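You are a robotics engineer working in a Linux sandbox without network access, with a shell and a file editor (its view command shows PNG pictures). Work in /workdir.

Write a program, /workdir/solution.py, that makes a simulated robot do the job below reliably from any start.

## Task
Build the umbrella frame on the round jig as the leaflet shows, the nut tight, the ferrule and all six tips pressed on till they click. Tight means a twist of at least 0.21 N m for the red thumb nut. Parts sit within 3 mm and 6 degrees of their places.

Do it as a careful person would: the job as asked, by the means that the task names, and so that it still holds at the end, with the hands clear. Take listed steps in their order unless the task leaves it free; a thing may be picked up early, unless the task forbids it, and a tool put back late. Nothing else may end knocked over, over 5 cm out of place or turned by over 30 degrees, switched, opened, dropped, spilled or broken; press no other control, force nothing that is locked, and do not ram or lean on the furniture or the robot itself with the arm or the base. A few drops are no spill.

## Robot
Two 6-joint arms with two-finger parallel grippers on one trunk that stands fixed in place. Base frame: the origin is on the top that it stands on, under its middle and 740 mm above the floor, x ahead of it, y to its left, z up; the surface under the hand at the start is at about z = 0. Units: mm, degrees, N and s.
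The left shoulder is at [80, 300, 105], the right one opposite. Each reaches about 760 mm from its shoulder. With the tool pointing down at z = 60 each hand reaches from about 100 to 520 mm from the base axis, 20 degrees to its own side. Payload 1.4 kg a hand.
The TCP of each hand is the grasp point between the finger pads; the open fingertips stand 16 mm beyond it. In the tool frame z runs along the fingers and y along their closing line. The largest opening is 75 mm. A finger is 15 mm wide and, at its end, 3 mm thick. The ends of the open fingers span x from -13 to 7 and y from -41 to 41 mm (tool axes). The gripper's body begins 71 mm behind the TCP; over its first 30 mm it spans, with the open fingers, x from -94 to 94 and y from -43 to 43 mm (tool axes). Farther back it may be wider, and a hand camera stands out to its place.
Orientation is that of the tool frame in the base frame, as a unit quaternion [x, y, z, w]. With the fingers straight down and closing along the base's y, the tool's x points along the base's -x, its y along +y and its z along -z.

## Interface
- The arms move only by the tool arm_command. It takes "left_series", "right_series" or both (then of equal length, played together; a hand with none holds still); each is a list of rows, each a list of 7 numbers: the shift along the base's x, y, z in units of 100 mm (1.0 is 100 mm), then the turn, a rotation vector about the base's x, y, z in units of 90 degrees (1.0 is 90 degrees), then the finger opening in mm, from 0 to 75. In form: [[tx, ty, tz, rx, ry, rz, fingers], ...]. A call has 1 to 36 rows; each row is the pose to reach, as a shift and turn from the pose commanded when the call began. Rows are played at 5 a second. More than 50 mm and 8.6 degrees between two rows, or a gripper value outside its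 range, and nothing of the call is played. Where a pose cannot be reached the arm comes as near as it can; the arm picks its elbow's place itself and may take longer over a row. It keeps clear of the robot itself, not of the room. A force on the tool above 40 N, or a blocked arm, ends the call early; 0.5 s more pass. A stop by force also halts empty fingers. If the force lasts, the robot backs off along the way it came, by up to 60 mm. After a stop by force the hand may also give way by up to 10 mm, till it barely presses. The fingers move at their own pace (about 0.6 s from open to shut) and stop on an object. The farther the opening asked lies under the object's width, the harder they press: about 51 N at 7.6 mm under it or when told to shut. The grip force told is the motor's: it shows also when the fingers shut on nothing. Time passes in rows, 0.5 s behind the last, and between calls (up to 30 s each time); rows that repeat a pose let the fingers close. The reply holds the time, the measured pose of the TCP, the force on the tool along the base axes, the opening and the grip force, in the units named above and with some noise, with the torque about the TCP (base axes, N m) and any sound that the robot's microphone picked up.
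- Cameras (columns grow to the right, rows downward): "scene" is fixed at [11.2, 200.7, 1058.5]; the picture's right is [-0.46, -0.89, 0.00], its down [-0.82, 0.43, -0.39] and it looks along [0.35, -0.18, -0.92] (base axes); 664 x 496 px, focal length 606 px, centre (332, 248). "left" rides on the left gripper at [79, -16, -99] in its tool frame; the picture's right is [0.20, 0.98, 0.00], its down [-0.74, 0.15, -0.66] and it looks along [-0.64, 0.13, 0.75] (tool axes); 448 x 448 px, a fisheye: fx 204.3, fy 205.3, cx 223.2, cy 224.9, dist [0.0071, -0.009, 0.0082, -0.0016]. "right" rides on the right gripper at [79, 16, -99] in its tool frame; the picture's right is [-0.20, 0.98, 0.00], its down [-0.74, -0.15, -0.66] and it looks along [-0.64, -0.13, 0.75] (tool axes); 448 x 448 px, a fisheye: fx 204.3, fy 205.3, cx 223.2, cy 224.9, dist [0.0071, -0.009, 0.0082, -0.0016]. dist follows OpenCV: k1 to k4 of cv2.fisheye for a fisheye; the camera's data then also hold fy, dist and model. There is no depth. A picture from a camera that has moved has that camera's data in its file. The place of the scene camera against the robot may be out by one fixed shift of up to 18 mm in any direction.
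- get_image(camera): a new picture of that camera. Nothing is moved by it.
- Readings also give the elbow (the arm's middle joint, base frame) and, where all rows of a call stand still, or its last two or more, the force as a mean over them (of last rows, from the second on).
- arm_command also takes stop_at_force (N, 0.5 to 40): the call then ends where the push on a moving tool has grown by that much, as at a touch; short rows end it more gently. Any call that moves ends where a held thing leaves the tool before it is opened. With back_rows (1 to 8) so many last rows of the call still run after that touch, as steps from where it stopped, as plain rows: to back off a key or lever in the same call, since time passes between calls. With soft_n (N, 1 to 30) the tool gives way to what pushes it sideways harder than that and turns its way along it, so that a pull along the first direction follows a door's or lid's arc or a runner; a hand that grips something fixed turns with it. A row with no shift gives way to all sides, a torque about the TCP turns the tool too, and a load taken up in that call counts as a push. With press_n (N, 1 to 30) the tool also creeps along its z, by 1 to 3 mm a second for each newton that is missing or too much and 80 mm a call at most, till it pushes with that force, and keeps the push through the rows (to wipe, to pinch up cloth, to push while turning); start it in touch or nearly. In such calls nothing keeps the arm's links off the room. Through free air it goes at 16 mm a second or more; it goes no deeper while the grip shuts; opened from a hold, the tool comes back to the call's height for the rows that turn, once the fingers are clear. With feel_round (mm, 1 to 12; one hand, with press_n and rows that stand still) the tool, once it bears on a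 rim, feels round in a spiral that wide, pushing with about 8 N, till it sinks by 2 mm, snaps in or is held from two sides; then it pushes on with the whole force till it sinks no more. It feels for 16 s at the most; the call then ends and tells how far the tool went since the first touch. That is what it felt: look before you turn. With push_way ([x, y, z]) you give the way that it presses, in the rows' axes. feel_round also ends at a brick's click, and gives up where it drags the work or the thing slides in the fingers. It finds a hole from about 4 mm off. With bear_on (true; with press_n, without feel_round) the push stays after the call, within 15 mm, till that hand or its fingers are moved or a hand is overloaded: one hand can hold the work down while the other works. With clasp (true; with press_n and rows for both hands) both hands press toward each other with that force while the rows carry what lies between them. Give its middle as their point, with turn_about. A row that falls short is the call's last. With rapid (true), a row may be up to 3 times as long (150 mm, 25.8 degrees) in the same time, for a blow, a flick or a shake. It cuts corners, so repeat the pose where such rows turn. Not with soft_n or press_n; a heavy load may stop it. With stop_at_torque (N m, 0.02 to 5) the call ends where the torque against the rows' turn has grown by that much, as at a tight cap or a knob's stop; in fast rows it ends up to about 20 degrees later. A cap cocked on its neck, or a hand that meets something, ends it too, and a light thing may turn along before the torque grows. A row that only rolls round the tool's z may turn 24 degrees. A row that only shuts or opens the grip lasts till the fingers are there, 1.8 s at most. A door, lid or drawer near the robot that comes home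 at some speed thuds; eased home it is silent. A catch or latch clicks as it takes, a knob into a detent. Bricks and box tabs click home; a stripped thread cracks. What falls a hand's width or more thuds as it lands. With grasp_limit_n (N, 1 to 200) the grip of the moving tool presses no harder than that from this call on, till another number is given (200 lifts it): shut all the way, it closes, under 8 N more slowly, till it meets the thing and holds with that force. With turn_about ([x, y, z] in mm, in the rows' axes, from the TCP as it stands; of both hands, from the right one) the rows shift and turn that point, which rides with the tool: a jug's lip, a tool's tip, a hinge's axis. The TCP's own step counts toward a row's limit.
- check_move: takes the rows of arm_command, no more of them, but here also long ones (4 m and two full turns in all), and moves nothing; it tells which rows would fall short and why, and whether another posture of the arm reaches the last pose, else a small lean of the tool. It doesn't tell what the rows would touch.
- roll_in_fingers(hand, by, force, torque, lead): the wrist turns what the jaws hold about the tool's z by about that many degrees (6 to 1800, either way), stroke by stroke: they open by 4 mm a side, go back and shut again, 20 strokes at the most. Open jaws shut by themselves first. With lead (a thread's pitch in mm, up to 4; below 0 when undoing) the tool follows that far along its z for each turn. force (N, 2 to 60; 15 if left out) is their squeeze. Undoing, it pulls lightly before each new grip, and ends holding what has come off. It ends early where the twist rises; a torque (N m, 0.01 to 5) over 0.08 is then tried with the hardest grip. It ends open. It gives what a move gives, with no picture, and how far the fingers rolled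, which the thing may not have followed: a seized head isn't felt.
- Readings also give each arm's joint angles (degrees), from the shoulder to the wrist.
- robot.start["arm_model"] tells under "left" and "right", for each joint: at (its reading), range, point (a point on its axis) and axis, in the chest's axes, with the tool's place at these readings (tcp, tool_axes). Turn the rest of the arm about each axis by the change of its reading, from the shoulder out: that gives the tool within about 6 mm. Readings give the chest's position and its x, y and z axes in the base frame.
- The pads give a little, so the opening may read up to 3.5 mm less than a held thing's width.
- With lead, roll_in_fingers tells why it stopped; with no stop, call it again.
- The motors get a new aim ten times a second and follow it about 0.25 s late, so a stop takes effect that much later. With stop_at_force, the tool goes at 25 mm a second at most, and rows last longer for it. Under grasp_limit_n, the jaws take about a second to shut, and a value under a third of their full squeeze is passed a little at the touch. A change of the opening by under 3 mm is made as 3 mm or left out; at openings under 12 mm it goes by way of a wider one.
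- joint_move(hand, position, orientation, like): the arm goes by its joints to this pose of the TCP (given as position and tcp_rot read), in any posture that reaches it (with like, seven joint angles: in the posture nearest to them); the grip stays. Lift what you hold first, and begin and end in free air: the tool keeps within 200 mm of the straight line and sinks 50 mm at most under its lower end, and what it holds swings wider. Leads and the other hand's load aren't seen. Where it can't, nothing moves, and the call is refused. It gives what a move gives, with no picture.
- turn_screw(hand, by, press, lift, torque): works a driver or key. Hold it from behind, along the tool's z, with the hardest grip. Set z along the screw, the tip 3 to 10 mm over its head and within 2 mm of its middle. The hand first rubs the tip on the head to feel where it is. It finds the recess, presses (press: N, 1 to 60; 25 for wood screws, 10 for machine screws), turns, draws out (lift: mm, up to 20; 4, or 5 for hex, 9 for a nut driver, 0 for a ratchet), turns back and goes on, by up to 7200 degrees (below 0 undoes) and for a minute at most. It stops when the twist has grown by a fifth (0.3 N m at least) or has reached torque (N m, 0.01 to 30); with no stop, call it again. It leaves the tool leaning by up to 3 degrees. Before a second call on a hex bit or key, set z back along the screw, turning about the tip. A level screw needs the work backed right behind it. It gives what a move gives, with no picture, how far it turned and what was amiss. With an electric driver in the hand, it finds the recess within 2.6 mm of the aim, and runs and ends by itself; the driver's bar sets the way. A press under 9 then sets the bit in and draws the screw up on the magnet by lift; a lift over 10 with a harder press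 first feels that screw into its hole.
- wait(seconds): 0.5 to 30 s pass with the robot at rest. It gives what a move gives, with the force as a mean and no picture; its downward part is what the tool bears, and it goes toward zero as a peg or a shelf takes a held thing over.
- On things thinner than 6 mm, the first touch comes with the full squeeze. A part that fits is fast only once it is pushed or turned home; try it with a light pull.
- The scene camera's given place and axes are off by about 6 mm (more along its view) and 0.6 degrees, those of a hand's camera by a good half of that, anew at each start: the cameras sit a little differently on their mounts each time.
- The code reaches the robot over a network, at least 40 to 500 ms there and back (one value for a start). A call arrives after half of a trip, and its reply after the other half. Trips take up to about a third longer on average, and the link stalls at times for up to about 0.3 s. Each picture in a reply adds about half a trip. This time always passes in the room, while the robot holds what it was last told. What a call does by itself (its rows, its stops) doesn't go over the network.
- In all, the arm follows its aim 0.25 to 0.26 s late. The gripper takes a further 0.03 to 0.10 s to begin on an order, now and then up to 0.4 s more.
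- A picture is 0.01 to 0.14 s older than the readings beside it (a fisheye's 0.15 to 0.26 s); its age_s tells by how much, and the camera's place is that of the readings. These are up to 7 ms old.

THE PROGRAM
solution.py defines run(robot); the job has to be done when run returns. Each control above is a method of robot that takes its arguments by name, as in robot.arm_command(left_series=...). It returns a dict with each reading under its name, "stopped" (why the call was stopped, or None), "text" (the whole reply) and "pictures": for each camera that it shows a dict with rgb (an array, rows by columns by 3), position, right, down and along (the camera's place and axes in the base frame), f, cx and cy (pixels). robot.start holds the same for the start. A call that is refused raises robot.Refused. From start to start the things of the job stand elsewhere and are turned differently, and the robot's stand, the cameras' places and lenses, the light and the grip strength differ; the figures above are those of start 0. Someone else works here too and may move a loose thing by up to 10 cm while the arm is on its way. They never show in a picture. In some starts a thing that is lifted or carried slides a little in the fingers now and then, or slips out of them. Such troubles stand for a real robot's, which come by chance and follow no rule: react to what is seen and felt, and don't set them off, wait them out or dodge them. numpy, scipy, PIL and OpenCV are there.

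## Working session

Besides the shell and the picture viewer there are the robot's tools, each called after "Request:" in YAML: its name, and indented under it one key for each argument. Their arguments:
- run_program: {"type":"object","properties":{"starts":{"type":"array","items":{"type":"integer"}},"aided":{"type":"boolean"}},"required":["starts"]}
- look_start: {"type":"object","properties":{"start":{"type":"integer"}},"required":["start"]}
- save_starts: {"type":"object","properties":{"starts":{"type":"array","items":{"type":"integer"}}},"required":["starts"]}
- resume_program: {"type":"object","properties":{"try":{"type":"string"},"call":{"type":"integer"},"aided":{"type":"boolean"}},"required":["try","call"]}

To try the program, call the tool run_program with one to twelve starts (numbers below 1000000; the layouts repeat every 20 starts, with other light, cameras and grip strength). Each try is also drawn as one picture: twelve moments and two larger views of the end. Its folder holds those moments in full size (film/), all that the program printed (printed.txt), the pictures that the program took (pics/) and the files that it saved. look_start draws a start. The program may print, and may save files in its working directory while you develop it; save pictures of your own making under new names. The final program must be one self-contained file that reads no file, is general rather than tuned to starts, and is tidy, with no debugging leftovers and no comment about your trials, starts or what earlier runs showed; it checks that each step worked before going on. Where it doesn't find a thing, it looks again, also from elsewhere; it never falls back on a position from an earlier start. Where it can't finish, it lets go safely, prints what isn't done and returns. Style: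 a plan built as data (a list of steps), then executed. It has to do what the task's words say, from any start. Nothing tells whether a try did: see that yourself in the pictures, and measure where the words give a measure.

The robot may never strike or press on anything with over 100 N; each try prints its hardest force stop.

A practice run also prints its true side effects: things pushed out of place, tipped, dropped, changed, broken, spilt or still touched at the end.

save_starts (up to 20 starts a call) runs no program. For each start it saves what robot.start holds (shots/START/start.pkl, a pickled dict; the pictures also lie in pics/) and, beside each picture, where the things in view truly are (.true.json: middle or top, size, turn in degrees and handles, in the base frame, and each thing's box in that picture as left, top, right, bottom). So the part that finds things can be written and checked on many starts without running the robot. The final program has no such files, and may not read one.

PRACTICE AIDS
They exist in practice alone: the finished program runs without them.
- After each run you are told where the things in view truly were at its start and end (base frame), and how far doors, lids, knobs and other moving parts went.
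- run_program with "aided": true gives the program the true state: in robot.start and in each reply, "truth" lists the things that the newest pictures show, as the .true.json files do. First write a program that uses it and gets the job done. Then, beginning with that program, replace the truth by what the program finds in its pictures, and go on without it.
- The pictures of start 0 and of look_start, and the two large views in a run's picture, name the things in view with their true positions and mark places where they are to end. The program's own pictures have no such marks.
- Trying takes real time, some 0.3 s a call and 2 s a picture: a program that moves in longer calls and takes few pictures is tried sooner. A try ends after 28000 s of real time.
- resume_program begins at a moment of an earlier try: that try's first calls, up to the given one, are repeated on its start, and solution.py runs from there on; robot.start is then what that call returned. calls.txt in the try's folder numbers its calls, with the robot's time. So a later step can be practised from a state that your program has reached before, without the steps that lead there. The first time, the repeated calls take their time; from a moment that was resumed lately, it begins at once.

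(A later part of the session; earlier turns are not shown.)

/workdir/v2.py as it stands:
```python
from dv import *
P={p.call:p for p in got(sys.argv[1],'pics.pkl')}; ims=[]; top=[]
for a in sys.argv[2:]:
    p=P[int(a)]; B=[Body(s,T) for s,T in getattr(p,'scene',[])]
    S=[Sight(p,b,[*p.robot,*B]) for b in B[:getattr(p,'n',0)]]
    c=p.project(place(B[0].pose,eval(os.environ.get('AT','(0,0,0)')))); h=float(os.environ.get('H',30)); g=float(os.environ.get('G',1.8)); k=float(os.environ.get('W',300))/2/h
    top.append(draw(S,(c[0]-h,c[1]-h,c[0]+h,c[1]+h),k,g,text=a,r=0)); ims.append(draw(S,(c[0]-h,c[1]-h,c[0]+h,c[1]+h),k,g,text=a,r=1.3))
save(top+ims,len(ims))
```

```bash
cd /workdir; cat p4_arm.py
```

```text
from p3_models import *


# ---------------------------------------------------------------- the arms' geometry

JOINT_RANGES = np.array([[-148, 173], [-88, 118], [20, 175], [-88, 88], [2, 178], [-118, 118]], float)
PARKED = np.array([-15, -15, 85, 80, 90, 0.0])
DETOUR = np.array([0.45, 1.4, 1.5, 1.4, 0.8, 0.9])
STIFFNESS = np.array([80, 80, 80, 10, 10, 10]) * 1000 * np.radians(1)  # N mm per degree
UPPER_ARM, FOREARM = 264.0, np.hypot(245, 60)
TOOL_IN_WRIST = shift(-44, 0, -166.3) @ spin(Y, 180)


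def links(side, q):
    """The frames of the six joints and of the tool; side is 1 for the right arm, -1 for the left."""
    q = np.moveaxis(q, -1, 0)
    steps = [shift(60, -300 * side, 105) @ spin(Z, side * q[0]), shift(20) @ spin(Y, q[1]),
             shift(z=UPPER_ARM) @ spin(Y, q[2] - 90), shift(245, 0, 60) @ spin(Y, q[3] - 90),
             shift(z=-74) @ spin(X, side * (90 - q[4])), spin(Z, -side * q[5]), TOOL_IN_WRIST]
    return list(itertools.accumulate(steps, np.matmul))


def forward(side, q):
    return links(side, q)[-1]


def backward(side, T):
    """Joint angles for tool poses; NaN out of reach."""
    wrist = T @ inverse(TOOL_IN_WRIST)
    d = wrist[..., :3, 3] - [60, -300 * side, 105]
    azimuth = heading(d)
    M = spin(Z, -azimuth) @ wrist
    lean = np.degrees(np.arcsin(np.clip(-M[..., 1, 2], -1, 1)))
    pitch = np.arctan2(M[..., 0, 2], M[..., 2, 2])
    roll = heading((spin(X, -lean) @ spin(Y, -np.degrees(pitch)) @ M)[..., 0])
    out, up = length(d[..., :2]) - 20 + 74 * np.sin(pitch), d[..., 2] + 74 * np.cos(pitch)
    span = np.hypot(out, up)
    with np.errstate(invalid="ignore"):
        upper = np.arctan2(out, up) - np.arccos((UPPER_ARM ** 2 + span ** 2 - FOREARM ** 2) / (2 * UPPER_ARM * span))
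    fore = np.arctan2(60, 245) - np.arctan2(up - UPPER_ARM * np.cos(upper), out - UPPER_ARM * np.sin(upper))
    return np.stack([side * azimuth, np.degrees(upper), wrap(np.degrees(fore - upper) + 90),
                     wrap(np.degrees(pitch - fore) + 90), 90 - side * lean, -side * roll], -1)


def slack(q):
    """Degrees to the nearest joint's end; the wrist coming near the first joint's axis counts as one."""
    upper, fore, pitch = np.moveaxis(np.radians(np.cumsum(q[..., 1:4], -1) - [0, 90, 180]), -1, 0)
    out = 20 + UPPER_ARM * np.sin(upper) + 245 * np.cos(fore) + 60 * np.sin(fore) - 74 * np.sin(pitch)
    ends = np.minimum(q - JOINT_RANGES[:, 0], JOINT_RANGES[:, 1] - q).min(-1)
    return np.nan_to_num(np.minimum(ends, (out - 45) / 2.5), nan=-99)


def error_terms(side, q):
    """What the true joint angles differ from their readings by: offsets, sag and play under the hand's weight."""
    frames = links(side, q)
    weight = frames[-1] @ [-40, 0, -95, 1]
    lever = np.stack([(np.cross((weight - frame[..., 3])[..., :3], -Z) * (frame[..., :3, :3] @ axis)).sum(-1)
                      for frame, axis in zip(frames, (Z, Y, Y, Y, -side * X, -side * Z))], -1)[..., None]
    one = np.broadcast_to(np.eye(6), q.shape + (6,))
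    return np.concatenate([one, (one * lever / 200)[..., 1:5], (one * np.tanh(lever / 5))[..., 3:]], -1)


ERROR_GUESS = np.array([0, 0, 0, 0, 0, 0, 0.2, 0.3, 0.4, 0.4, 0.2, 0.2, 0.2])
ERROR_SPREAD = np.array([1, 1, 1.5, 2.5, 2.5, 2.5, 0.3, 0.3, 0.4, 0.4, 0.15, 0.15, 0.15])
TRUNK_GUESS, TRUNK_SPREAD = np.array([0, -0.9]), np.array([0.4, 0.7])


def trunk_pose(tilts):
    """The trunk's lean about the chest."""
    return shift(z=105) @ spin(X, tilts[0]) @ spin(Y, tilts[1]) @ shift(z=-105)


LIMBS = {1: Shape().rod((0, 0, 0), (0, 0, 300), 46), 2: Shape().rod((-30, 0, 50), (280, 0, 50), 42),
         6: Shape().rod((-44, 0, -85), (-44, 0, -200), 36)}


def pose_spread(mm, degrees):
    return np.repeat([mm, degrees], 3).astype(float)


# ---------------------------------------------------------------- one arm

class Arm:
    """One arm. Poses and joint angles are the true ones, as far as the calibration tells them."""

    def __init__(self, cell, name):
        self.cell, self.name, self.side = cell, name, 1 if name == "right" else -1
        self.errors = ERROR_GUESS.copy()
        self.mount = self.seen_mount = inverse(self.read_pose()) @ camera_pose(cell.readings["pictures"][name])
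        self.opening, self.load = 75.0, None
        self.hand, self.bias, self.onward, self.claims = None, np.eye(4), np.ones(6), []
        self.retreat, self.carry, self.shunned = [], None, []
        self.lens = Picture(cell.readings["pictures"][name], np.eye(4))
        self.restart()
        self.sense()

    def links(self, q):
        return [self.cell.trunk @ T for T in links(self.side, q)]

    def forward(self, q):
        return self.cell.trunk @ forward(self.side, q)

    def backward(self, T):
        return backward(self.side, inverse(self.cell.trunk) @ T)

    def slack(self, q):
        return slack(q - self.errors[:6])

    def reading(self, key):
        return self.cell.readings[f"{self.name}_{key}"]

    def strain(self, q, point, force):
        """How far past q the soft joints have to be aimed for the hand to exert that force at that point."""
        held = inverse(self.forward(q)) @ np.append(point, 1)
        levers = (self.forward(q[..., None, :] + 0.01 * np.eye(6)) @ held[..., None, :, None])[..., :3, 0] - point
        return levers @ force / np.radians(0.01) / STIFFNESS

    def strength(self, q, point, way):
        """The greatest push along the way that the arm can give in these postures."""
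        forces = np.arange(2, 37.0, 2)
        strain = forces[:, None] * self.strain(q, point, way)[..., None, :]
        lag = self.forward(q[..., None, :] + strain) - self.forward(q[..., None, :])
        fine = (abs(strain).max(-1) < 13.5) & (length(lag[..., :3, 3]) < 95) & (self.slack(q[..., None, :] + strain) > 2)
        return 2.0 * np.cumprod(fine, -1).sum(-1)

    def read_pose(self):
        return pose(self.reading("position"), Rotation.from_quat(self.reading("tcp_rot")).as_matrix())

    def read_joints(self):
        q = backward(self.side, self.read_pose())
        return q if slack(q) > 0 else np.delete(self.reading("joint angles"), 2)

    def true_joints(self, q):
        return q + error_terms(self.side, q) @ self.errors

    def motor_joints(self, q):
        """The readings at which the joints truly have these angles."""
        guess = q
        for _ in range(8):
            guess = guess + 0.8 * (q - self.true_joints(guess))
        return guess

    def joints(self):
        return self.true_joints(self.read_joints())

    @property
    def width(self):
        return float(np.clip(self.reading("grip_width"), 0, 75))

    @property
    def shoulder(self):
        return np.array([60, -300 * self.side, 105.0])

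    def restart(self):
        """Takes the pose that the arm has as the one that it aims at."""
        self.commanded, self.goal = self.read_pose(), self.joints()

    def sense(self):
        """Renews the hand's frame from the readings; `bias` is how far it was seen to be off since it last moved."""
        self.hand = Body(hand_shape(round(self.width)), self.forward(self.joints()) @ self.bias)
        if self.load:
            self.load.parent = self.hand

    def aim(self):
        return self.forward(self.goal)

    def play(self, path, **options):
        """Plays joint rows. Returns why the arm did not go all the way, or None."""
        self.bias = np.eye(4)
        for first in range(0, len(path), 36):
            q = path[first:first + 36]
            poses = forward(self.side, self.motor_joints(q))
            rows = np.c_[(poses - self.commanded)[:, :3, 3] / 100, turn_vector(poses @ inverse(self.commanded)) / 90,
                         np.full(len(q), self.opening)]
            reply = self.cell.call("arm_command", **{f"{self.name}_series": rows.tolist()}, **options)
            self.sense()
            short = next((str(v) for k, v in reply.items() if k.startswith(self.name) and "out of reach" in k), None)
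            if reply["stopped"]:
                self.restart()
                return reply["stopped"]
            if short:
                self.note_shortfall(short, [self.commanded, *poses])
                return short
            self.commanded, self.goal = poses[-1], q[-1]
        return None

    def note_shortfall(self, report, poses):
        """Works out from the robot's report at which pose between two rows the arm is now aimed."""
        told = re.search(r"row (\d+):.*short by ([\d.]+) mm", report)
        row, lack = (int(told[1]), float(told[2])) if told else (1, np.inf)
        before, wanted = poses[row - 1:row + 1]
        self.commanded = blend(before, wanted, [max(0, 1 - lack / (length((wanted - before)[:3, 3]) + 0.01))])[0]
        self.goal = self.true_joints(backward(self.side, self.commanded))
        if not told or self.slack(self.goal) < -5:
            self.restart()

    def rows_through(self, stations, mm=35.0, degrees=7.5, start=None):
        """Rows along straight lines in joint space from the present goal, each row short enough."""
        rows, q = [], self.goal if start is None else start
        for station in stations:
            fine = q + (station - q) * np.linspace(0, 1, 41)[:, None]
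            T = self.forward(fine)
            steps = motion(inverse(T[:-1]) @ T[1:])
            cost = np.r_[0, np.cumsum(np.maximum.reduce([length(steps[:, :3]) / mm, length(steps[:, 3:]) / degrees,
                                                         abs(np.diff(fine, axis=0)).max(1) / 10]) + 1e-9)]
            shares = np.interp(np.linspace(0, cost[-1], int(cost[-1]) + 2)[1:], cost, np.linspace(0, 1, 41))
            rows.append(q + (station - q) * shares[:, None])
            q = station
        return np.concatenate(rows)

    def rows_along(self, poses, mm=15.0, degrees=7.5, partly=False):
        """Rows along straight lines of the tool from the present goal; if `partly`, as far as the arm reaches."""
        rows, T = [], self.aim()
        for target in poses:
            step = motion(inverse(T) @ target)
            count = int(max(length(step[:3]) / mm, length(step[3:]) / degrees)) + 1
            rows.append(self.backward(blend(T, target, np.arange(1, count + 1) / count)))
            T = target
        rows = np.concatenate(rows)
        in_reach = np.minimum.accumulate(self.slack(rows)) > -1
        if not in_reach[0 if partly else -1]:
            raise Setback(f"the {self.name} arm cannot reach along its way")
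        return rows[in_reach]

    def move(self, rows):
        """A move through free air."""
        trouble = self.play(np.r_[rows, rows[-1:]])
        if trouble:
            raise Setback(f"the {self.name} arm was stopped: {trouble}")

    def glide(self, *poses, mm=15.0):
        self.move(self.rows_along(poses, mm))

    def approach(self, T, way):
        """Comes to a pose in free air from the side that `way` points to. Each joint arrives turning as
        it will go on to, so friction holds it back by the same angle each time, and that lag is allowed for."""
        line = self.backward(pose(np.linspace(9, 0, 5)[:, None] * way) @ T)
        q = line[-1]
        if self.slack(line).min() < 0:
            raise Setback(f"the {self.name} arm cannot reach along its way")
        advance = (T - self.forward(q + np.eye(6)))[:, :3, 3] @ way
        self.onward = np.sign(q - line[2] + 0.04 * advance + 0.12 * self.onward)
        first = np.where(self.onward * (q - line[0]) < DETOUR, q - self.onward * DETOUR, line[0])
        self.move(np.r_[self.rows_along([self.forward(first)]), [first], line[1:]])
        self.restart()

    def settle(self, T, way, within):
        """Approaches a pose till the hand is that near to it, across the way."""
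        for _ in range(4):
            self.approach(T, way)
            miss = (self.hand.pose - T)[:3, 3]
            if length(miss - 0.7 * (miss @ way) * way) < within:
                return

    def withdraw(self):
        """Goes back into free air by the poses noted on the way in."""
        poses, self.retreat = self.retreat, []
        if poses:
            self.move(self.rows_along(poses, 10, partly=True))

    def holds(self, kind):
        return self.width > max(kind.width - 4.5, 2)

    def travel(self, q):
        """Goes to these joint angles by a clear way."""
        self.move(self.rows_through(self.cell.route(self, q)))

    def grip(self, opening, **options):
        self.opening = float(np.clip(opening, 0, 75))
        self.play(np.repeat([self.goal], 3, 0), **options)

    def picture(self):
        data = self.cell.call("get_image", camera=self.name)["pictures"][self.name]
        self.sense()
        picture = Picture(data, self.mount, self.hand)
        picture.arm, picture.joints, picture.tints = self, self.read_joints(), None
        other = self.cell.other(self)
        picture.robot = [self.hand, other.hand, self.cell.stand, *self.limbs(), *other.limbs()]
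        return picture

    def limbs(self):
        frames = self.links(self.joints())
        return [Body(shape, frames[k]) for k, shape in LIMBS.items()]

    def balls(self, frames, opening, load):
        """Centres and radii of balls that fill the hand, what it holds and the arm."""
        hand = hand_balls(self.side, round(opening))
        hand = hand if load is None else np.r_[hand, load]
        parts = [(frames[6], hand), (frames[4], np.array([(0, 0, 0, 36), (40, 0, 0, 36), (0, 0, 74, 40.0)])),
                 (frames[2], np.array([(x, 0, 50, 42.0) for x in range(0, 240, 45)])),
                 (frames[1], np.array([(0, 0, z, 46.0) for z in range(60, 300, 50)]))]
        return (np.concatenate([place(T, balls[:, :3]) for T, balls in parts], 1),
                np.concatenate([balls[:, 3] for _, balls in parts]), len(hand))

    def load_balls(self):
        return place_balls(self.load.pose, self.load.kind.balls) if self.load else None

    def room(self, postures=None):
        """Balls that fill the room that the arm takes up now and in the postures that it claims."""
        q = np.array(postures or [self.goal, *self.claims])
        centres, radii, _ = self.balls(self.links(q), self.opening, None if postures else self.load_balls())
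        keep = coarse(radii)
        return np.c_[centres[:, keep].reshape(-1, 3), np.tile(radii[keep], len(q))]


# ---------------------------------------------------------------- the robot among its things

class Cell:
    """The robot and what is known of the things around it."""

    ROOMY = 20.0

    def __init__(self, robot):
        self.robot, self.readings = robot, robot.start
        self.sounds, self.trunk = [], trunk_pose(TRUNK_GUESS)
        self.left, self.right = self.arms = Arm(self, "left"), Arm(self, "right")
        stand = Shape().tube(56, 0, 60).tube(50, 60, 115).rod((0, 0, 110), (-250, 0, 700), 30)
        reserve = Shape()
        for arm in self.arms:
            foot = pose(arm.shoulder * [1, 1, 0])
            stand.join(Shape().solid(corners((-55, 55), (-115, 115), (0, 7))).tube(50, 0, 140), foot)
            reserve.join(Shape().solid(corners((-40, 40), (-115, 115), (0, 55))).tube(68, 0, 170), foot)
        self.stand, self.reserve = Body(stand, np.eye(4)), Body(reserve, np.eye(4))
        self.bodies, self.pictures, self.unseen, self.jig, self.focus = [], [], [], None, None
        self.placed, self.done = {}, set()

    def call(self, control, **arguments):
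        try:
            reply = getattr(self.robot, control)(**arguments)
        except self.robot.Refused as refusal:
            raise Setback(f"{control} was refused: {refusal}") from refusal
        if "left_position" in reply:
            self.readings = reply
        self.sounds += [str(reply["heard"])] if reply.get("heard") else []
        return reply

    def other(self, arm):
        return self.left if arm is self.right else self.right

    def loose(self, *kinds):
        return [body for body in self.bodies if isinstance(body, Part) and body.kind in kinds and not body.parent]

    def gaps(self, arm, q, opening, load=None, bodies=None):
        """For each row of joint angles, the least gaps to anything else: that of the fingertips with their
        `load` (balls in the tool frame), and that of the rest of the arm. With `bodies`, it is for a later
        scene: those bodies, and the other arm parked."""
        frames = arm.links(q)
        centres, radii, in_hand = arm.balls(frames, opening, load)
        gaps = centres[..., 2] - radii
        points, sizes = centres.reshape(-1, 3), np.tile(radii, len(q))
        low, high = points.min(0) - 70, points.max(0) + 70
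        for body in [self.stand, self.reserve, *self.unseen, *(self.bodies if bodies is None else bodies)]:
            T = body.world()
            box = place(T, corners(*zip(*body.shape.bounds)))
            if (box.max(0) > low).all() and (box.min(0) < high).all():
                near = np.flatnonzero(points[:, 2] - sizes < box[:, 2].max() + self.ROOMY)
                near = near[abs(points[near, 0] - box[:, 0].mean()) - sizes[near] < np.ptp(box[:, 0]) / 2 + self.ROOMY]
                if body in (self.stand, self.reserve):
                    near = near[near % len(radii) < len(radii) - 5]
                gap = body.shape.distance(place(inverse(T), points[near]), sizes[near], self.ROOMY)
                gaps.flat[near] = np.minimum(gaps.flat[near], gap)
        big = np.flatnonzero(radii > 12.5)
        others = self.other(arm).room() if bodies is None else self.other(arm).room([PARKED])
        others = others[(abs(others[:, :3] - (low + high) / 2) < (high - low) / 2 + 80).all(1)]
        own = coarse(radii)
        to_other = length(centres[:, own, None] - others[:, :3]) - radii[own, None] - others[:, 3] - 36
        hand = big[big < in_hand]
        to_self = length(centres[:, hand, None] - centres[:, None, -11:-1]) - radii[hand, None] - radii[-11:-1]
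        to_self[:, :3, 3:6] = self.ROOMY
        rest = np.minimum.reduce([gaps[:, radii > 7.5].min(1), to_other.min((1, 2), initial=99), to_self.min((1, 2))])
        return np.minimum([gaps[:, radii <= 7.5].min(1), rest], self.ROOMY)

    def clearance(self, arm, q, opening, load=None):
        return self.gaps(arm, q, opening, load).min(0)

    def route(self, arm, goal):
        """Joint stations of a clear way to the goal."""
        start, load = arm.goal, arm.load_balls()
        ends = np.array([start, goal])
        end_gaps, end_points = self.clearance(arm, ends, arm.opening, load), arm.forward(ends)[:, :3, 3]

        def clear(way, gap):
            q = arm.rows_through(way[1:], 12, 4, way[0])
            near_ends = end_gaps + gap / 120 * length(arm.forward(q)[:, None, :3, 3] - end_points) - 1.5
            return (arm.slack(q).min() >= min(3, arm.slack(ends).min())
                    and (self.clearance(arm, q, arm.opening, load) >= np.minimum(near_ends.min(1), gap)).all())

        lifts = np.array([(0, -a, -b, 0, 0, 0) for a, b in [(0, 0), (10, 0), (20, 0), (35, 0), (10, 20), (25, -15), (50, -10)]])
        ways = sorted(([start, start + a, goal + b, goal] for a in lifts for b in lifts),
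                      key=lambda way: length(np.diff(way, axis=0)).sum())
        way = (next((way for way in ways if clear(way, 17)), None)
               or grow_way(start, goal, lambda *leg: clear(leg, 14)) or grow_way(start, goal, lambda *leg: clear(leg, 6)))
        if not way:
            raise Setback(f"no clear way for the {arm.name} arm")
        return [q for before, q in zip(way, way[1:]) if abs(q - before).max() > 1e-6] or [goal]


def grow_way(start, goal, clear):
    """Grows trees of clear legs from both ends till they meet. Returns the stations, or None."""
    random, trees = np.random.default_rng(0), ([[start]], [[goal]])
    for k in range(700):
        mine, other = trees[k % 2], trees[1 - k % 2]
        target = start + (goal - start) * random.uniform(size=6) + random.normal([0, -15, 0, 0, 0, 0], 30)
        branch = min(mine, key=lambda branch: length(branch[-1] - target))
        q = branch[-1] + unit(target - branch[-1]) * random.uniform(5, 35)
        if clear(branch[-1], q):
            mine.append([*branch, q])
            rest = min(other, key=lambda branch: length(branch[-1] - q))
            if clear(q, rest[-1]):
                stations = (mine[-1] + rest[::-1])[::1 - 2 * (k % 2)]
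                way = stations[:1]
                for here, after in zip(stations[1:], stations[2:]):
                    way += [] if clear(way[-1], after) else [here]
                return way + [goal]
    return None


def coarse(radii):
    return np.flatnonzero((radii > 12.5) | (np.arange(len(radii)) % 7 == 0))


def place_balls(T, balls):
    return np.c_[place(T, balls[:, :3]), balls[:, 3]]
```

```bash
cd /workdir; grep -n -A60 "DROPPED rib" runs/050_start86/say.txt | cut -c1-200 | head -120; cat runs/050_start86/printed.txt
```

```text
106:DROPPED rib [ 392.31 -262.73  121.07]
107-  after 299 0.39 48 [-0.   0.   0.5  0.  -0.5  0.1]
108-  after 301 0.12 102 [-0.2  0.1  0.2 -0.1  0.2 -0.3]
109-  after 303 0.23 94 [-0.1  0.2 -0.  -0.1  0.5  0.2]
110-  after 305 0.29 88 [ 0.2 -0.3 -0.7  0.1  0.6 -0.1]
111-SETBACK rib 5 305 the rib 5 did not stay in its place
112-take rib right 313 match 1 [ 6.1  1.   0.1 -0.   0.  -0.3]
113-  low 0.0
114-  miss [-0.2  0.4 -0.1] width 6.7 F [1.0, -0.6, 2.1]
115-  witness 80 0.99 -> 0.26 6 [ 47.  16.  88.  67. 103.  80.] [-130.   36.   76.]
116-  first tilt 18 [ 12.   6.  99.  71.  72. 105.]
117-  SLID [-1.2  0.2 -5.  -0.   0.5  0.1] 0.43 0.58
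118-  watch 323 70 41 98 94 89 89 94 85 [ 3.8  2.  17.5 -0.3  0.4 -0.6] inhand [0.5 0.1 0.5 0. ] 
119-  SLID [ 3.4  0.3 -3.2  0.1  1.8  0.2] 0.48 0.62
120-  watch 329 78 45 99 87 91 85 94 84 [-0.9 -1.5 13.7  0.9  2.9  0.1] inhand [-0.3  0.1  0.6  0.6] 
121-  enter [ 1.6  0.3  0.5  0.4 -0.4 -0.4] [-0.8, -0.8, 6.9] ['thud']
122-  SLID [-0.   0.2 -0.4  0.1 11.3  0.1] 0.54 0.61
123-  watch 336 70 55 99 84 80 91 93 83 [ 3.1  1.9 12.8 -0.3  9.5 -0.3] inhand [-0.1  0.1 -0.  -0.2] 
124-  SLID [ 0.9 -0.2  4.  -0.1 11.4  0.1] 0.40 0.50
125-  watch 341 67 30 100 86 85 87 94 82 [ 1.4 -2.3 10.9  0.3 11.9 -0.2] inhand [ 0.1 -0.1 -0.1  0.1] 
126-  SLID [ 0.7 -0.1  0.3  0.1  7.2  0.3] 0.47 0.55
127-  watch 344 67 51 99 86 80 89 95 80 [ 1.2 -0.4 13.3 -0.1  7.9 -0.4] inhand [ 0.2 -0.1  0.4  0.4] 
128-SETBACK rib 5 344 the right arm cannot reach along its way
129-  set down [-0.6  0.2  3.1  0.4  0.3 -0.1] [0.5, 0.0, 6.9]
130-take rib right 361 match 1 [-1.4  0.2 -0.9  0.   0.   0. ]
131-  low -0.1
132-  miss [0.4 1.8 0.1] width 7.0 F [0.4, 0.2, 0.6]
133-  witness 80 1.00 -> 0.27 2 [ 58.   8.  94.  34. 139.  48.] [-110.   33.   69.]
134-  first tilt 30 [  7.   6. 105.  66.  61. 100.]
135-  watch 372 60 41 92 91 95 80 95 82 [-0.9  0.9 15.9 -0.6  1.8  0.4] inhand [-0.8 -0.1  1.   2.1] 
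136-  watch 375 50 48 97 92 97 76 95 85 [-0.1  0.7  1.7  0.1 -1.2 -1.1] inhand [ 0.2 -0.1  1.2  1.1] 
137-  enter [-2.3  2.9 -1.   0.6 -0.5 -1.1] [0.5, -1.1, 3.4] ['thud']
138-  watch 378 85 54 99 96 97 76 96 81 [-0.7  0.7 -0.8  1.4 -0.3 -0.4] inhand [ 0.1 -0.2  0.7  1.2] 
139-  watch 381 69 58 97 93 95 82 95 82 [ 0.2  2.5  4.9 -0.7  0.   0. ] inhand [ 0.1 -0.3  0.8  1.1] 
140-  watch 384 43 62 96 91 95 78 97 83 [-1.9  0.6  2.2 -0.  -0.9 -0.5] inhand [ 0.8 -0.1  1.2  0.1] 
141-  enter [-1.7  2.7 -2.2  0.6  0.6  0.1] [-1.1, -1.5, 3.9] ['thud']
142-  watch 390 93 57 92 93 97 78 95 81 [-0.6  0.3 -1.7  1.5  0.2  0.4] inhand [ 0.7 -0.2  0.5 -0.1] 
143-  watch 393 70 61 100 94 100 76 94 86 [-1.1  1.8  3.  -1.   1.2  0.3] inhand [ 0.3 -0.3  0.8  0.8] 
144-  SLID [-1.8  0.2 -7.7  0.  -0.1  0. ] 0.48 0.57
145-  watch 396 78 42 96 86 97 80 96 87 [ 6.   0.6 10.8  0.2 -1.1 -0. ] inhand [ 0.2  0.1  0.1 -0.3] 
146-  watch 401 72 27 97 89 100 85 96 80 [-0.5 -1.2  7.6  0.4  1.5  0.1] inhand [-0.2  0.1  0.1  0.2] 
147-  enter [-2.5  1.2 -1.4  0.6  1.2 -0.1] [-0.2, -0.5, 7.6] ['thud']
148-  watch 408 67 42 97 96 95 78 95 82 [-3.4  0.9 -0.4  0.9  1.3  0.2] inhand [-0.1  0.1  0.8  0. ] 
149-  watch 414 74 49 99 89 95 89 94 82 [ 2.6  0.9 -0.1 -0.9 -0.1 -1. ] inhand [-0.3  0.1  0.9  0.7] 
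150-  watch 418 75 41 97 93 93 80 94 86 [-1.3  0.8  2.2 -1.1 -1.5  0.3] inhand [ 0.1  0.1  0.6 -0. ] 
151-  enter [-1.6  0.7  0.1  0.2  1.   0.1] [2.7, -3.2, 7.7] ['thud']
152-  watch 425 67 41 96 93 100 80 96 87 [-1.   0.9  0.2  0.2  0.9  0.2] inhand [-0.1  0.1  0.5 -0.2] 
153-  SLID [ 0.6  0.2 -0.4 -0.1  6.1  0.4] 0.53 0.59
154-  watch 428 82 38 96 89 95 82 95 84 [ 0.3  1.2  9.9  0.3  6.4 -0.7] inhand [ 0.1  0.  -0.1 -0.1] 
155-  enter [-3.1 -0.3  0.8  0.5  2.   0.2] [-0.1, -0.7, 5.7] ['thud']
156-  SLID [ 0.1  0.1 -0.5 -0.   5.2  0. ] 0.45 0.53
157-  watch 435 71 30 100 85 97 76 95 82 [-1.1 -1.2  7.4  1.1  8.   0.4] inhand [-0.1 -0.   0.  -0.6] 
158-  SLID [ 0.4  0.1 -6.1 -0.   0.8  0.3] 0.35 0.54
159-  watch 440 75 44 100 84 78 82 94 85 [-2.  -1.3  9.9  0.1  0.9  0.3] inhand [0.1 0.  0.1 0.3] 
160-  enter [-1.   0.4  4.6  1.2  0.4  0. ] [-1.3, -1.3, 12.9] ['thud']
161-  SLID [ 0.7  0.1  1.1  0.   7.4 -0.1] 0.37 0.56
162-  watch 446 70 51 100 85 89 85 93 84 [-1.1 -0.1 12.1  1.4  7.5 -0.7] inhand [0.3 0.1 0.1 0.4] 
163-  SLID [ 0.6  0.1  0.3  0.1  7.3 -0.2] 0.34 0.59
164-  watch 449 66 49 100 85 91 82 92 82 [-0.1  0.7 12.  -0.4  7.7 -0.4] inhand [ 0.1  0.2 -0.3  0.3] 
165-  enter [-0.3  1.1 11.4  0.7  8.2 -0.5] [-0.5, -1.9, 16.4] ['thud']
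166-  watch 452 70 52 100 85 93 85 92 82 [-0.3  0.9 11.9  0.9  7.1 -0.9] inhand [ 0.1  0.1 -0.8 -0.7] 
['rib', 'tip', 'nut']
crown: the right arm was stopped: row 6 (row 6: the arm would meet the robot's body; short by 4.0 mm and 0.0 degrees)
DROPPED rib [ 392. -263.  121.]
rib 5: the rib 5 did not stay in its place
rib 5: the right arm cannot reach along its way
rib 5: the rib does not show in the hand
rib 5: the rib does not go on
rib 6: the rib does not go on
rib 6: the rib does not go on
rib 6: the rib does not go on
rib 6: the rib does not go on
rib 6: the rib does not go on
Not done: rib 6, cover, washer, nut, nut tight, ferrule, ferrule home, tip 1, tip 2, tip 3, tip 4, tip 5, tip 6, ribs straight
real 1909 cpu 277
```

```bash
cd /workdir; cat p3_models.py; rm -f v/a.png; python3 v2.py 050_start86 375 393; sed -n 166,230p runs/050_start86/say.txt | grep -v watch | cut -c1-160
```

```text
from p2_fit import *


# ---------------------------------------------------------------- the things of the job

def jig_shape():
    post = Shape().lathe([(0, 9.3), (4.85, 9.3), (4.85, 99.5), (0, 99.5)], spacing=6)
    post.edges = post.edges[:0]
    face = np.array([(-13, 99.5), (13, 99.5), (13, 112.6), (10.9, 112.6), (7.7, 105), (-7.7, 105), (-10.9, 112.6),
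                     (-13, 112.6)])
    for s in (1, -1):
        post.outline(np.c_[np.full(8, 4.9 * s), face * [s, 1]], s * X, [5, 2, 0, 2, 5, 2, 0, 2])
        post.line((-4.9, 13 * s, 112.6), (4.9, 13 * s, 112.6), Z, s * Y, 3)
        post.line((-4.9, 13 * s, 99.5), (4.9, 13 * s, 99.5), -Z, s * Y, 3)
        post.solid([(x, y * s, z) for x in (-4.9, 4.9) for y, z in [(13, 105), *face[2:5]]])
    post.solid(corners((-4.9, 4.9), (-13, 13), (99.5, 105)))
    jig = Shape().tube(117.8, 0, 9.3, spacing=4.5).tube(23.6, 9.3, 13.2, spacing=4)
    jig.prism(polygon(6, 34.1, 13.2), 27, 6, 6, ends=(1,)).outline(polygon(6, 12, 40.2)[::-1], Z, 2)
    for k in range(6):
        jig.join(post, spin(Z, 60 * k) @ shift(100))
    return jig


def leaflet_shape():
    lean = shift(z=4) @ spin(Y, 30)
    face = place(lean, [(0, 211, 340), (0, 211, 0), (0, -211, 0), (0, -211, 340)])
    sheet = Shape().outline(face, lean[:3, :3] @ -X, (20, 40, 20), closed=False)
    return sheet.solid(np.r_[face, corners((0, 175), (-211, 211), (0,))])


def rib_rack_shape():
    rack = Shape().prism(rectangle(-115, 115, 60, 0), 6, (30, 15), 1)
    for y in (-42, 42):
        rack.prism(rectangle(-115, 115, 4, 6) + y * Y, 10, (20, 1), 1, ends=(1,))
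    return rack


def tip_rack_shape():
    return Shape().prism(rectangle(-30, 229, 30, 0), 10, (35, 10), 1).tube(14, 10, 28)


def shaft_shape():
    shaft = Shape().prism(polygon(6, 12, 0), 25, 2, 8, ends=(-1,)).tube(11, 25, 31, spacing=2)
    shaft.prism(polygon(6, 12, 31), 68, 2, 16, ends=(1,))
    return shaft.lathe([(0, 99), (3.85, 99), (3.85, 139.3), (3, 140.2), (0, 140.2)], 2)


def crown_shape():
    side = [(26, -15), (26, -3.4), (21, -3.4), (21, -6.4), (15.2, -6.4), (15.2, 6.4), (21, 6.4), (21, 3.4), (26, 3.4)]
    top = place(spin(Z, np.arange(0, 360, 60)), np.c_[side, np.full(9, 16)]).reshape(-1, 3)
    crown = Shape().outline(top, Z, (4, 2, 1, 2, 4, 2, 1, 2, 4)).outline(polygon(6, 12.1, 16)[::-1], Z, 2)
    return crown.prism(polygon(6, 52, 0), 16, 8, 4, ends=(-1,))


def rib_shape():
    side = np.array([(0, -6, -4), (4.8, -6, -4), (4.8, -3, -4), (120, -3, -4)])
    rib = Shape().prism(np.r_[side, side[::-1] * [1, -1, 1]], 8, (2, 1, 24, 2, 24, 1, 2, 5), 3)
    rib.solids = []
    rib.solid(corners((0, 4.8), (-6, 6), (-4, 4))).solid(corners((4.8, 120), (-3, 3), (-4, 4)))
    return rib.join(Shape().lathe([(0, 120), (2, 120), (2, 132), (1.3, 133), (0, 133)], 1.5), spin(Y, 90))


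class Kind:
    """A sort of part. `fold` is its symmetry about z (0 if round), `holds` are the points where it may be
    gripped, `width` is its width there and `rest` its usual pose on a level top, between rails `rails` high."""

    def __init__(self, name, shape, colour, fold, holds=(), width=0.0, rest=np.eye(4), bore=0.0, rails=0.0):
        self.name, self.shape, self.colour, self.fold, self.rest, self.bore = name, shape, colour, fold, rest, bore
        self.holds, self.width, self.rails = holds, width, rails
        self.turns = spin(X, [0, 180]) if fold == 1 else spin(Z, np.arange(0, 360, 360 / (fold or 24)))
        points = np.r_[shape.points, shape.edges[:, 0]]
        points = points[np.unique((points / 7).round(), axis=0, return_index=True)[1]]
        self.balls = np.c_[points, np.ones(len(points))]


def ring(name, colour, radius, height, bore):
    return Kind(name, Shape().tube(radius, 0, height, bore, 2), colour, 0, [0.6 * height * Z], 2 * radius, bore=bore)


RUNNER_PROFILE = [(7.2, 0), (17, 0), (17, 5), (12.4, 5), (12.4, 24), (19, 24), (19, 32), (7.2, 32)]
FERRULE_PROFILE = [(4.4, 0), (7.9, 0), (7.5, 11), (6.55, 23), (4, 27.6), (0, 27.6)]
TIP_PROFILE = [(2.5, 0), (6, 0), (6, 20.5), (5.3, 23), (3.6, 25.1), (1, 26), (0, 26)]

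SHAFT = Kind("shaft", shaft_shape(), "steel", 6, [70 * Z, 85 * Z], 12)
RUNNER = Kind("runner", Shape().lathe(RUNNER_PROFILE, 2), "black", 0, [28 * Z], 38)
SPACER = ring("spacer", "cream", 10.5, 20, 7.2)
CROWN = Kind("crown", crown_shape(), "white", 6, [9 * Z], 52)
RIB = Kind("rib", rib_shape(), "black", 1, [32 * X, 48 * X, 64 * X], 6, shift(-66.5, 0, 4))
COVER = ring("cover", "black", 25, 8, 4.4)
WASHER = ring("washer", "blue", 16, 8, 4.4)
NUT = ring("nut", "red", 13.7, 13, 4.2)
FERRULE = Kind("ferrule", Shape().lathe(FERRULE_PROFILE, 1.5), "black", 0, [13 * Z], 15,
               shift(z=7.4) @ spin(Y, 92.5) @ shift(z=-13))
TIP = Kind("tip", Shape().lathe(TIP_PROFILE, 1.5), "yellow", 0, [14 * Z], 12,
           shift(z=6) @ spin(Y, 90) @ shift(z=-13), rails=2.0)
RIB_RACK = Kind("rib rack", rib_rack_shape(), "wood", 2)
TIP_RACK = Kind("tip rack", tip_rack_shape(), "wood", 1, rest=shift(-99.5))


class Part(Body):
    def __init__(self, kind, pose, parent=None):
        super().__init__(kind.shape, pose, parent)
        self.kind = kind

    def axis(self):
        return self.world()[:3, 0 if self.kind is RIB else 2]

    def upright(self):
        return abs(self.axis()[2]) > 0.8

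    def heights(self):
        z = place(self.world(), self.shape.points)[:, 2]
        return z.min(), z.max()


# ---------------------------------------------------------------- the hand, in the tool frame

FINGER_THICKNESS = np.array([(16, 2.6), (15, 2.8), (8, 4.15), (0, 5.5), (-8, 7.2), (-20, 10.8), (-35, 17.5),
                             (-50, 23.8), (-71, 24)])
FINGER_BACK = np.array([(16, -6, 0), (14, -7, 0.1), (7, -13.6, 0.2), (0, -19.5, 0.2), (-8, -27, 0.8),
                        (-18, -35.8, 1.4), (-30, -46.5, 2.1), (-55, -88, 3), (-71, -92, 3)])


def finger_edges(opening, s):
    """A finger's outer front, back and inner front edges."""
    return (np.array([(6, s * (opening / 2 + y), z) for z, y in FINGER_THICKNESS]),
            np.array([(x, s * (opening / 2 + y), z) for z, x, y in FINGER_BACK]),
            np.array([(6, s * opening / 2, z) for z, _ in FINGER_THICKNESS]))


@functools.lru_cache(None)
def hand_shape(opening):
    hand = Shape().solid(corners((-94, 7), (-50, 50), (-85, -69)))
    for s, part in itertools.product((1, -1), (slice(0, 4), slice(3, 6), slice(5, 7), slice(6, 9))):
        hand.solid(np.concatenate([edge[part] for edge in finger_edges(opening, s)]))
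    return hand


def finger_outlines(opening):
    outlines = Shape()
    for s in (1, -1):
        front, back, inner = finger_edges(opening, s)
        for a, b in zip(front[1:7], front[2:8]):
            outlines.line(a, b, X, s * Y, 5)
        for a, b in zip(back[1:6], back[2:7]):
            outlines.line(a, b, -s * Y, -X, 4)
        outlines.line(inner[0], front[0], X, Z, 2)
    return outlines


@functools.lru_cache(None)
def hand_balls(side, opening):
    """Balls (x, y, z, radius) that fill the hand."""
    balls = [(-44, 0, z, 33) for z in (-105, -135, -165)]
    balls += [(x, y, -80, 13) for x in np.linspace(-85, -3, 6) for y in np.linspace(-34, 34, 5)]
    balls += [(80, 16 * side, -102, 19), (52, 11 * side, -118, 13), (26, 6 * side, -124, 13), (0, 0, -128, 13)]
    for z, count in (14.6, 4), (10.5, 4), (5.5, 4), (0, 4), (-7, 4), (-15, 4), (-24, 4), (-35, 4), (-48, 4), (-62, 5):
        r = np.interp(-z, -FINGER_THICKNESS[:, 0], FINGER_THICKNESS[:, 1]) / 2
        back = np.interp(-z, -FINGER_BACK[:, 0], FINGER_BACK[:, 1])
        balls += [(x, s * (opening / 2 + r), z, r) for x in np.linspace(back + r, 6 - r, count) for s in (1, -1)]
    return np.array(balls, float)
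  SLID [-0.2  0.2 -0.3  0.   7.9  0. ] 0.42 0.59
  register 463 28 0.54 -> 0.72 [-1.9  2.3 -0.7 -0.4 -0.4  0.6]
SETBACK rib 5 463 the rib does not show in the hand
  set down [-0.1 -0.6  6.9  0.2  0.2 -0.1] [1.5, 0.4, 10.0]
take rib right 481 match 1 [ 0.1  1.9 -0.2  0.   0.  -0.5]
  low -0.7
  miss [-0.8 -2.  -0.3] width 6.7 F [0.5, 0.2, 1.2]
  witness 80 0.41 -> 0.23 4 [40. 27. 66. 60. 93. 34.] [-72.  76. 105.]
  first tilt 43 [ 19.   5. 100.  57.  50. -62.]
  enter [-4.1  3.3  1.2  1.1  1.7  0.2] [1.2, -0.9, 4.1] ['thud']
  enter [-3.6  3.3  1.4  1.3  1.8 -0. ] [0.3, -0.4, 4.3] ['thud']
  enter [-3.4  1.9  1.4  0.6  1.1  0. ] [0.8, -0.6, 4.3] ['thud']
  enter [-3.3  3.5  1.8  1.   1.4  0.1] [2.2, 0.5, 5.9] ['thud']
  enter [-2.5  2.   1.4  0.9  1.4 -0.1] [1.2, -1.2, 4.0] ['thud']
  enter [-3.9  1.6  1.7  1.   0.9  0.3] [0.6, -1.1, 4.1] ['thud']
  enter [-3.2  2.9  1.6  0.4  1.2  0.1] [0.2, -0.6, 3.6] ['thud']
  SLID [ 0.3 -0.1  2.  -0.1  0.6  0. ] 0.70 0.77
  enter [-3.5  1.3  1.7  1.2  1.1  0.2] [0.1, -0.2, 4.1] ['thud']
SETBACK rib 5 570 the rib does not go on
  set down [ 0.3 -0.  -1.  -0.  -0.3 -0. ] [0.0, 0.0, 2.1]
take rib right 586 match 1 [-0.4  1.  -0.5 -0.  -0.  -0.5]
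  low 0.7
  miss [-0.5  0.8  0.6] width 4.8 F [-0.4, 0.5, 1.4]
  witness 80 1.01 -> 0.29 15 [ 64.  11.  93.  59. 137. 106.] [-140.  -24.   75.]
  first tilt 30 [ 10.   6. 104.  64.  61. 104.]
  enter [-1.3 -0.2 -6.2 -0.  -0.  -0. ] [0.6, -0.3, 0.7] ['thud']
  home [ 0.   0.2  0.5 -0.2  0.5 -0. ] [1.1, -0.4, 3.5] ['thud']
  after 608 1.00 44 [-0.4  0.2  0.  -0.4  0.4 -0.2]
DONE rib 5 609 1089.3
take rib right 611 match 1 [ 0.8  1.8 -0.9  0.   0.  -0.4]
  low 0.7
  miss [ 0.2 -1.2  0.7] width 6.7 F [0.3, -0.3, 2.1]
  witness 80 0.91 -> 0.33 34 [ 18.  40.  43.  69.  38. -17.] [ 31. 215. 109.]
  first tilt 24 [ 32.  29.  64.  77. 111.  62.]
  enter [ 0.8  2.  -1.2  1.3 -0.8 -0.1] [2.2, 1.6, 4.1] ['thud']
  enter [ 0.2  1.7  1.   1.1 -0.9 -0.2] [-1.4, -2.1, 3.4] ['thud']
```

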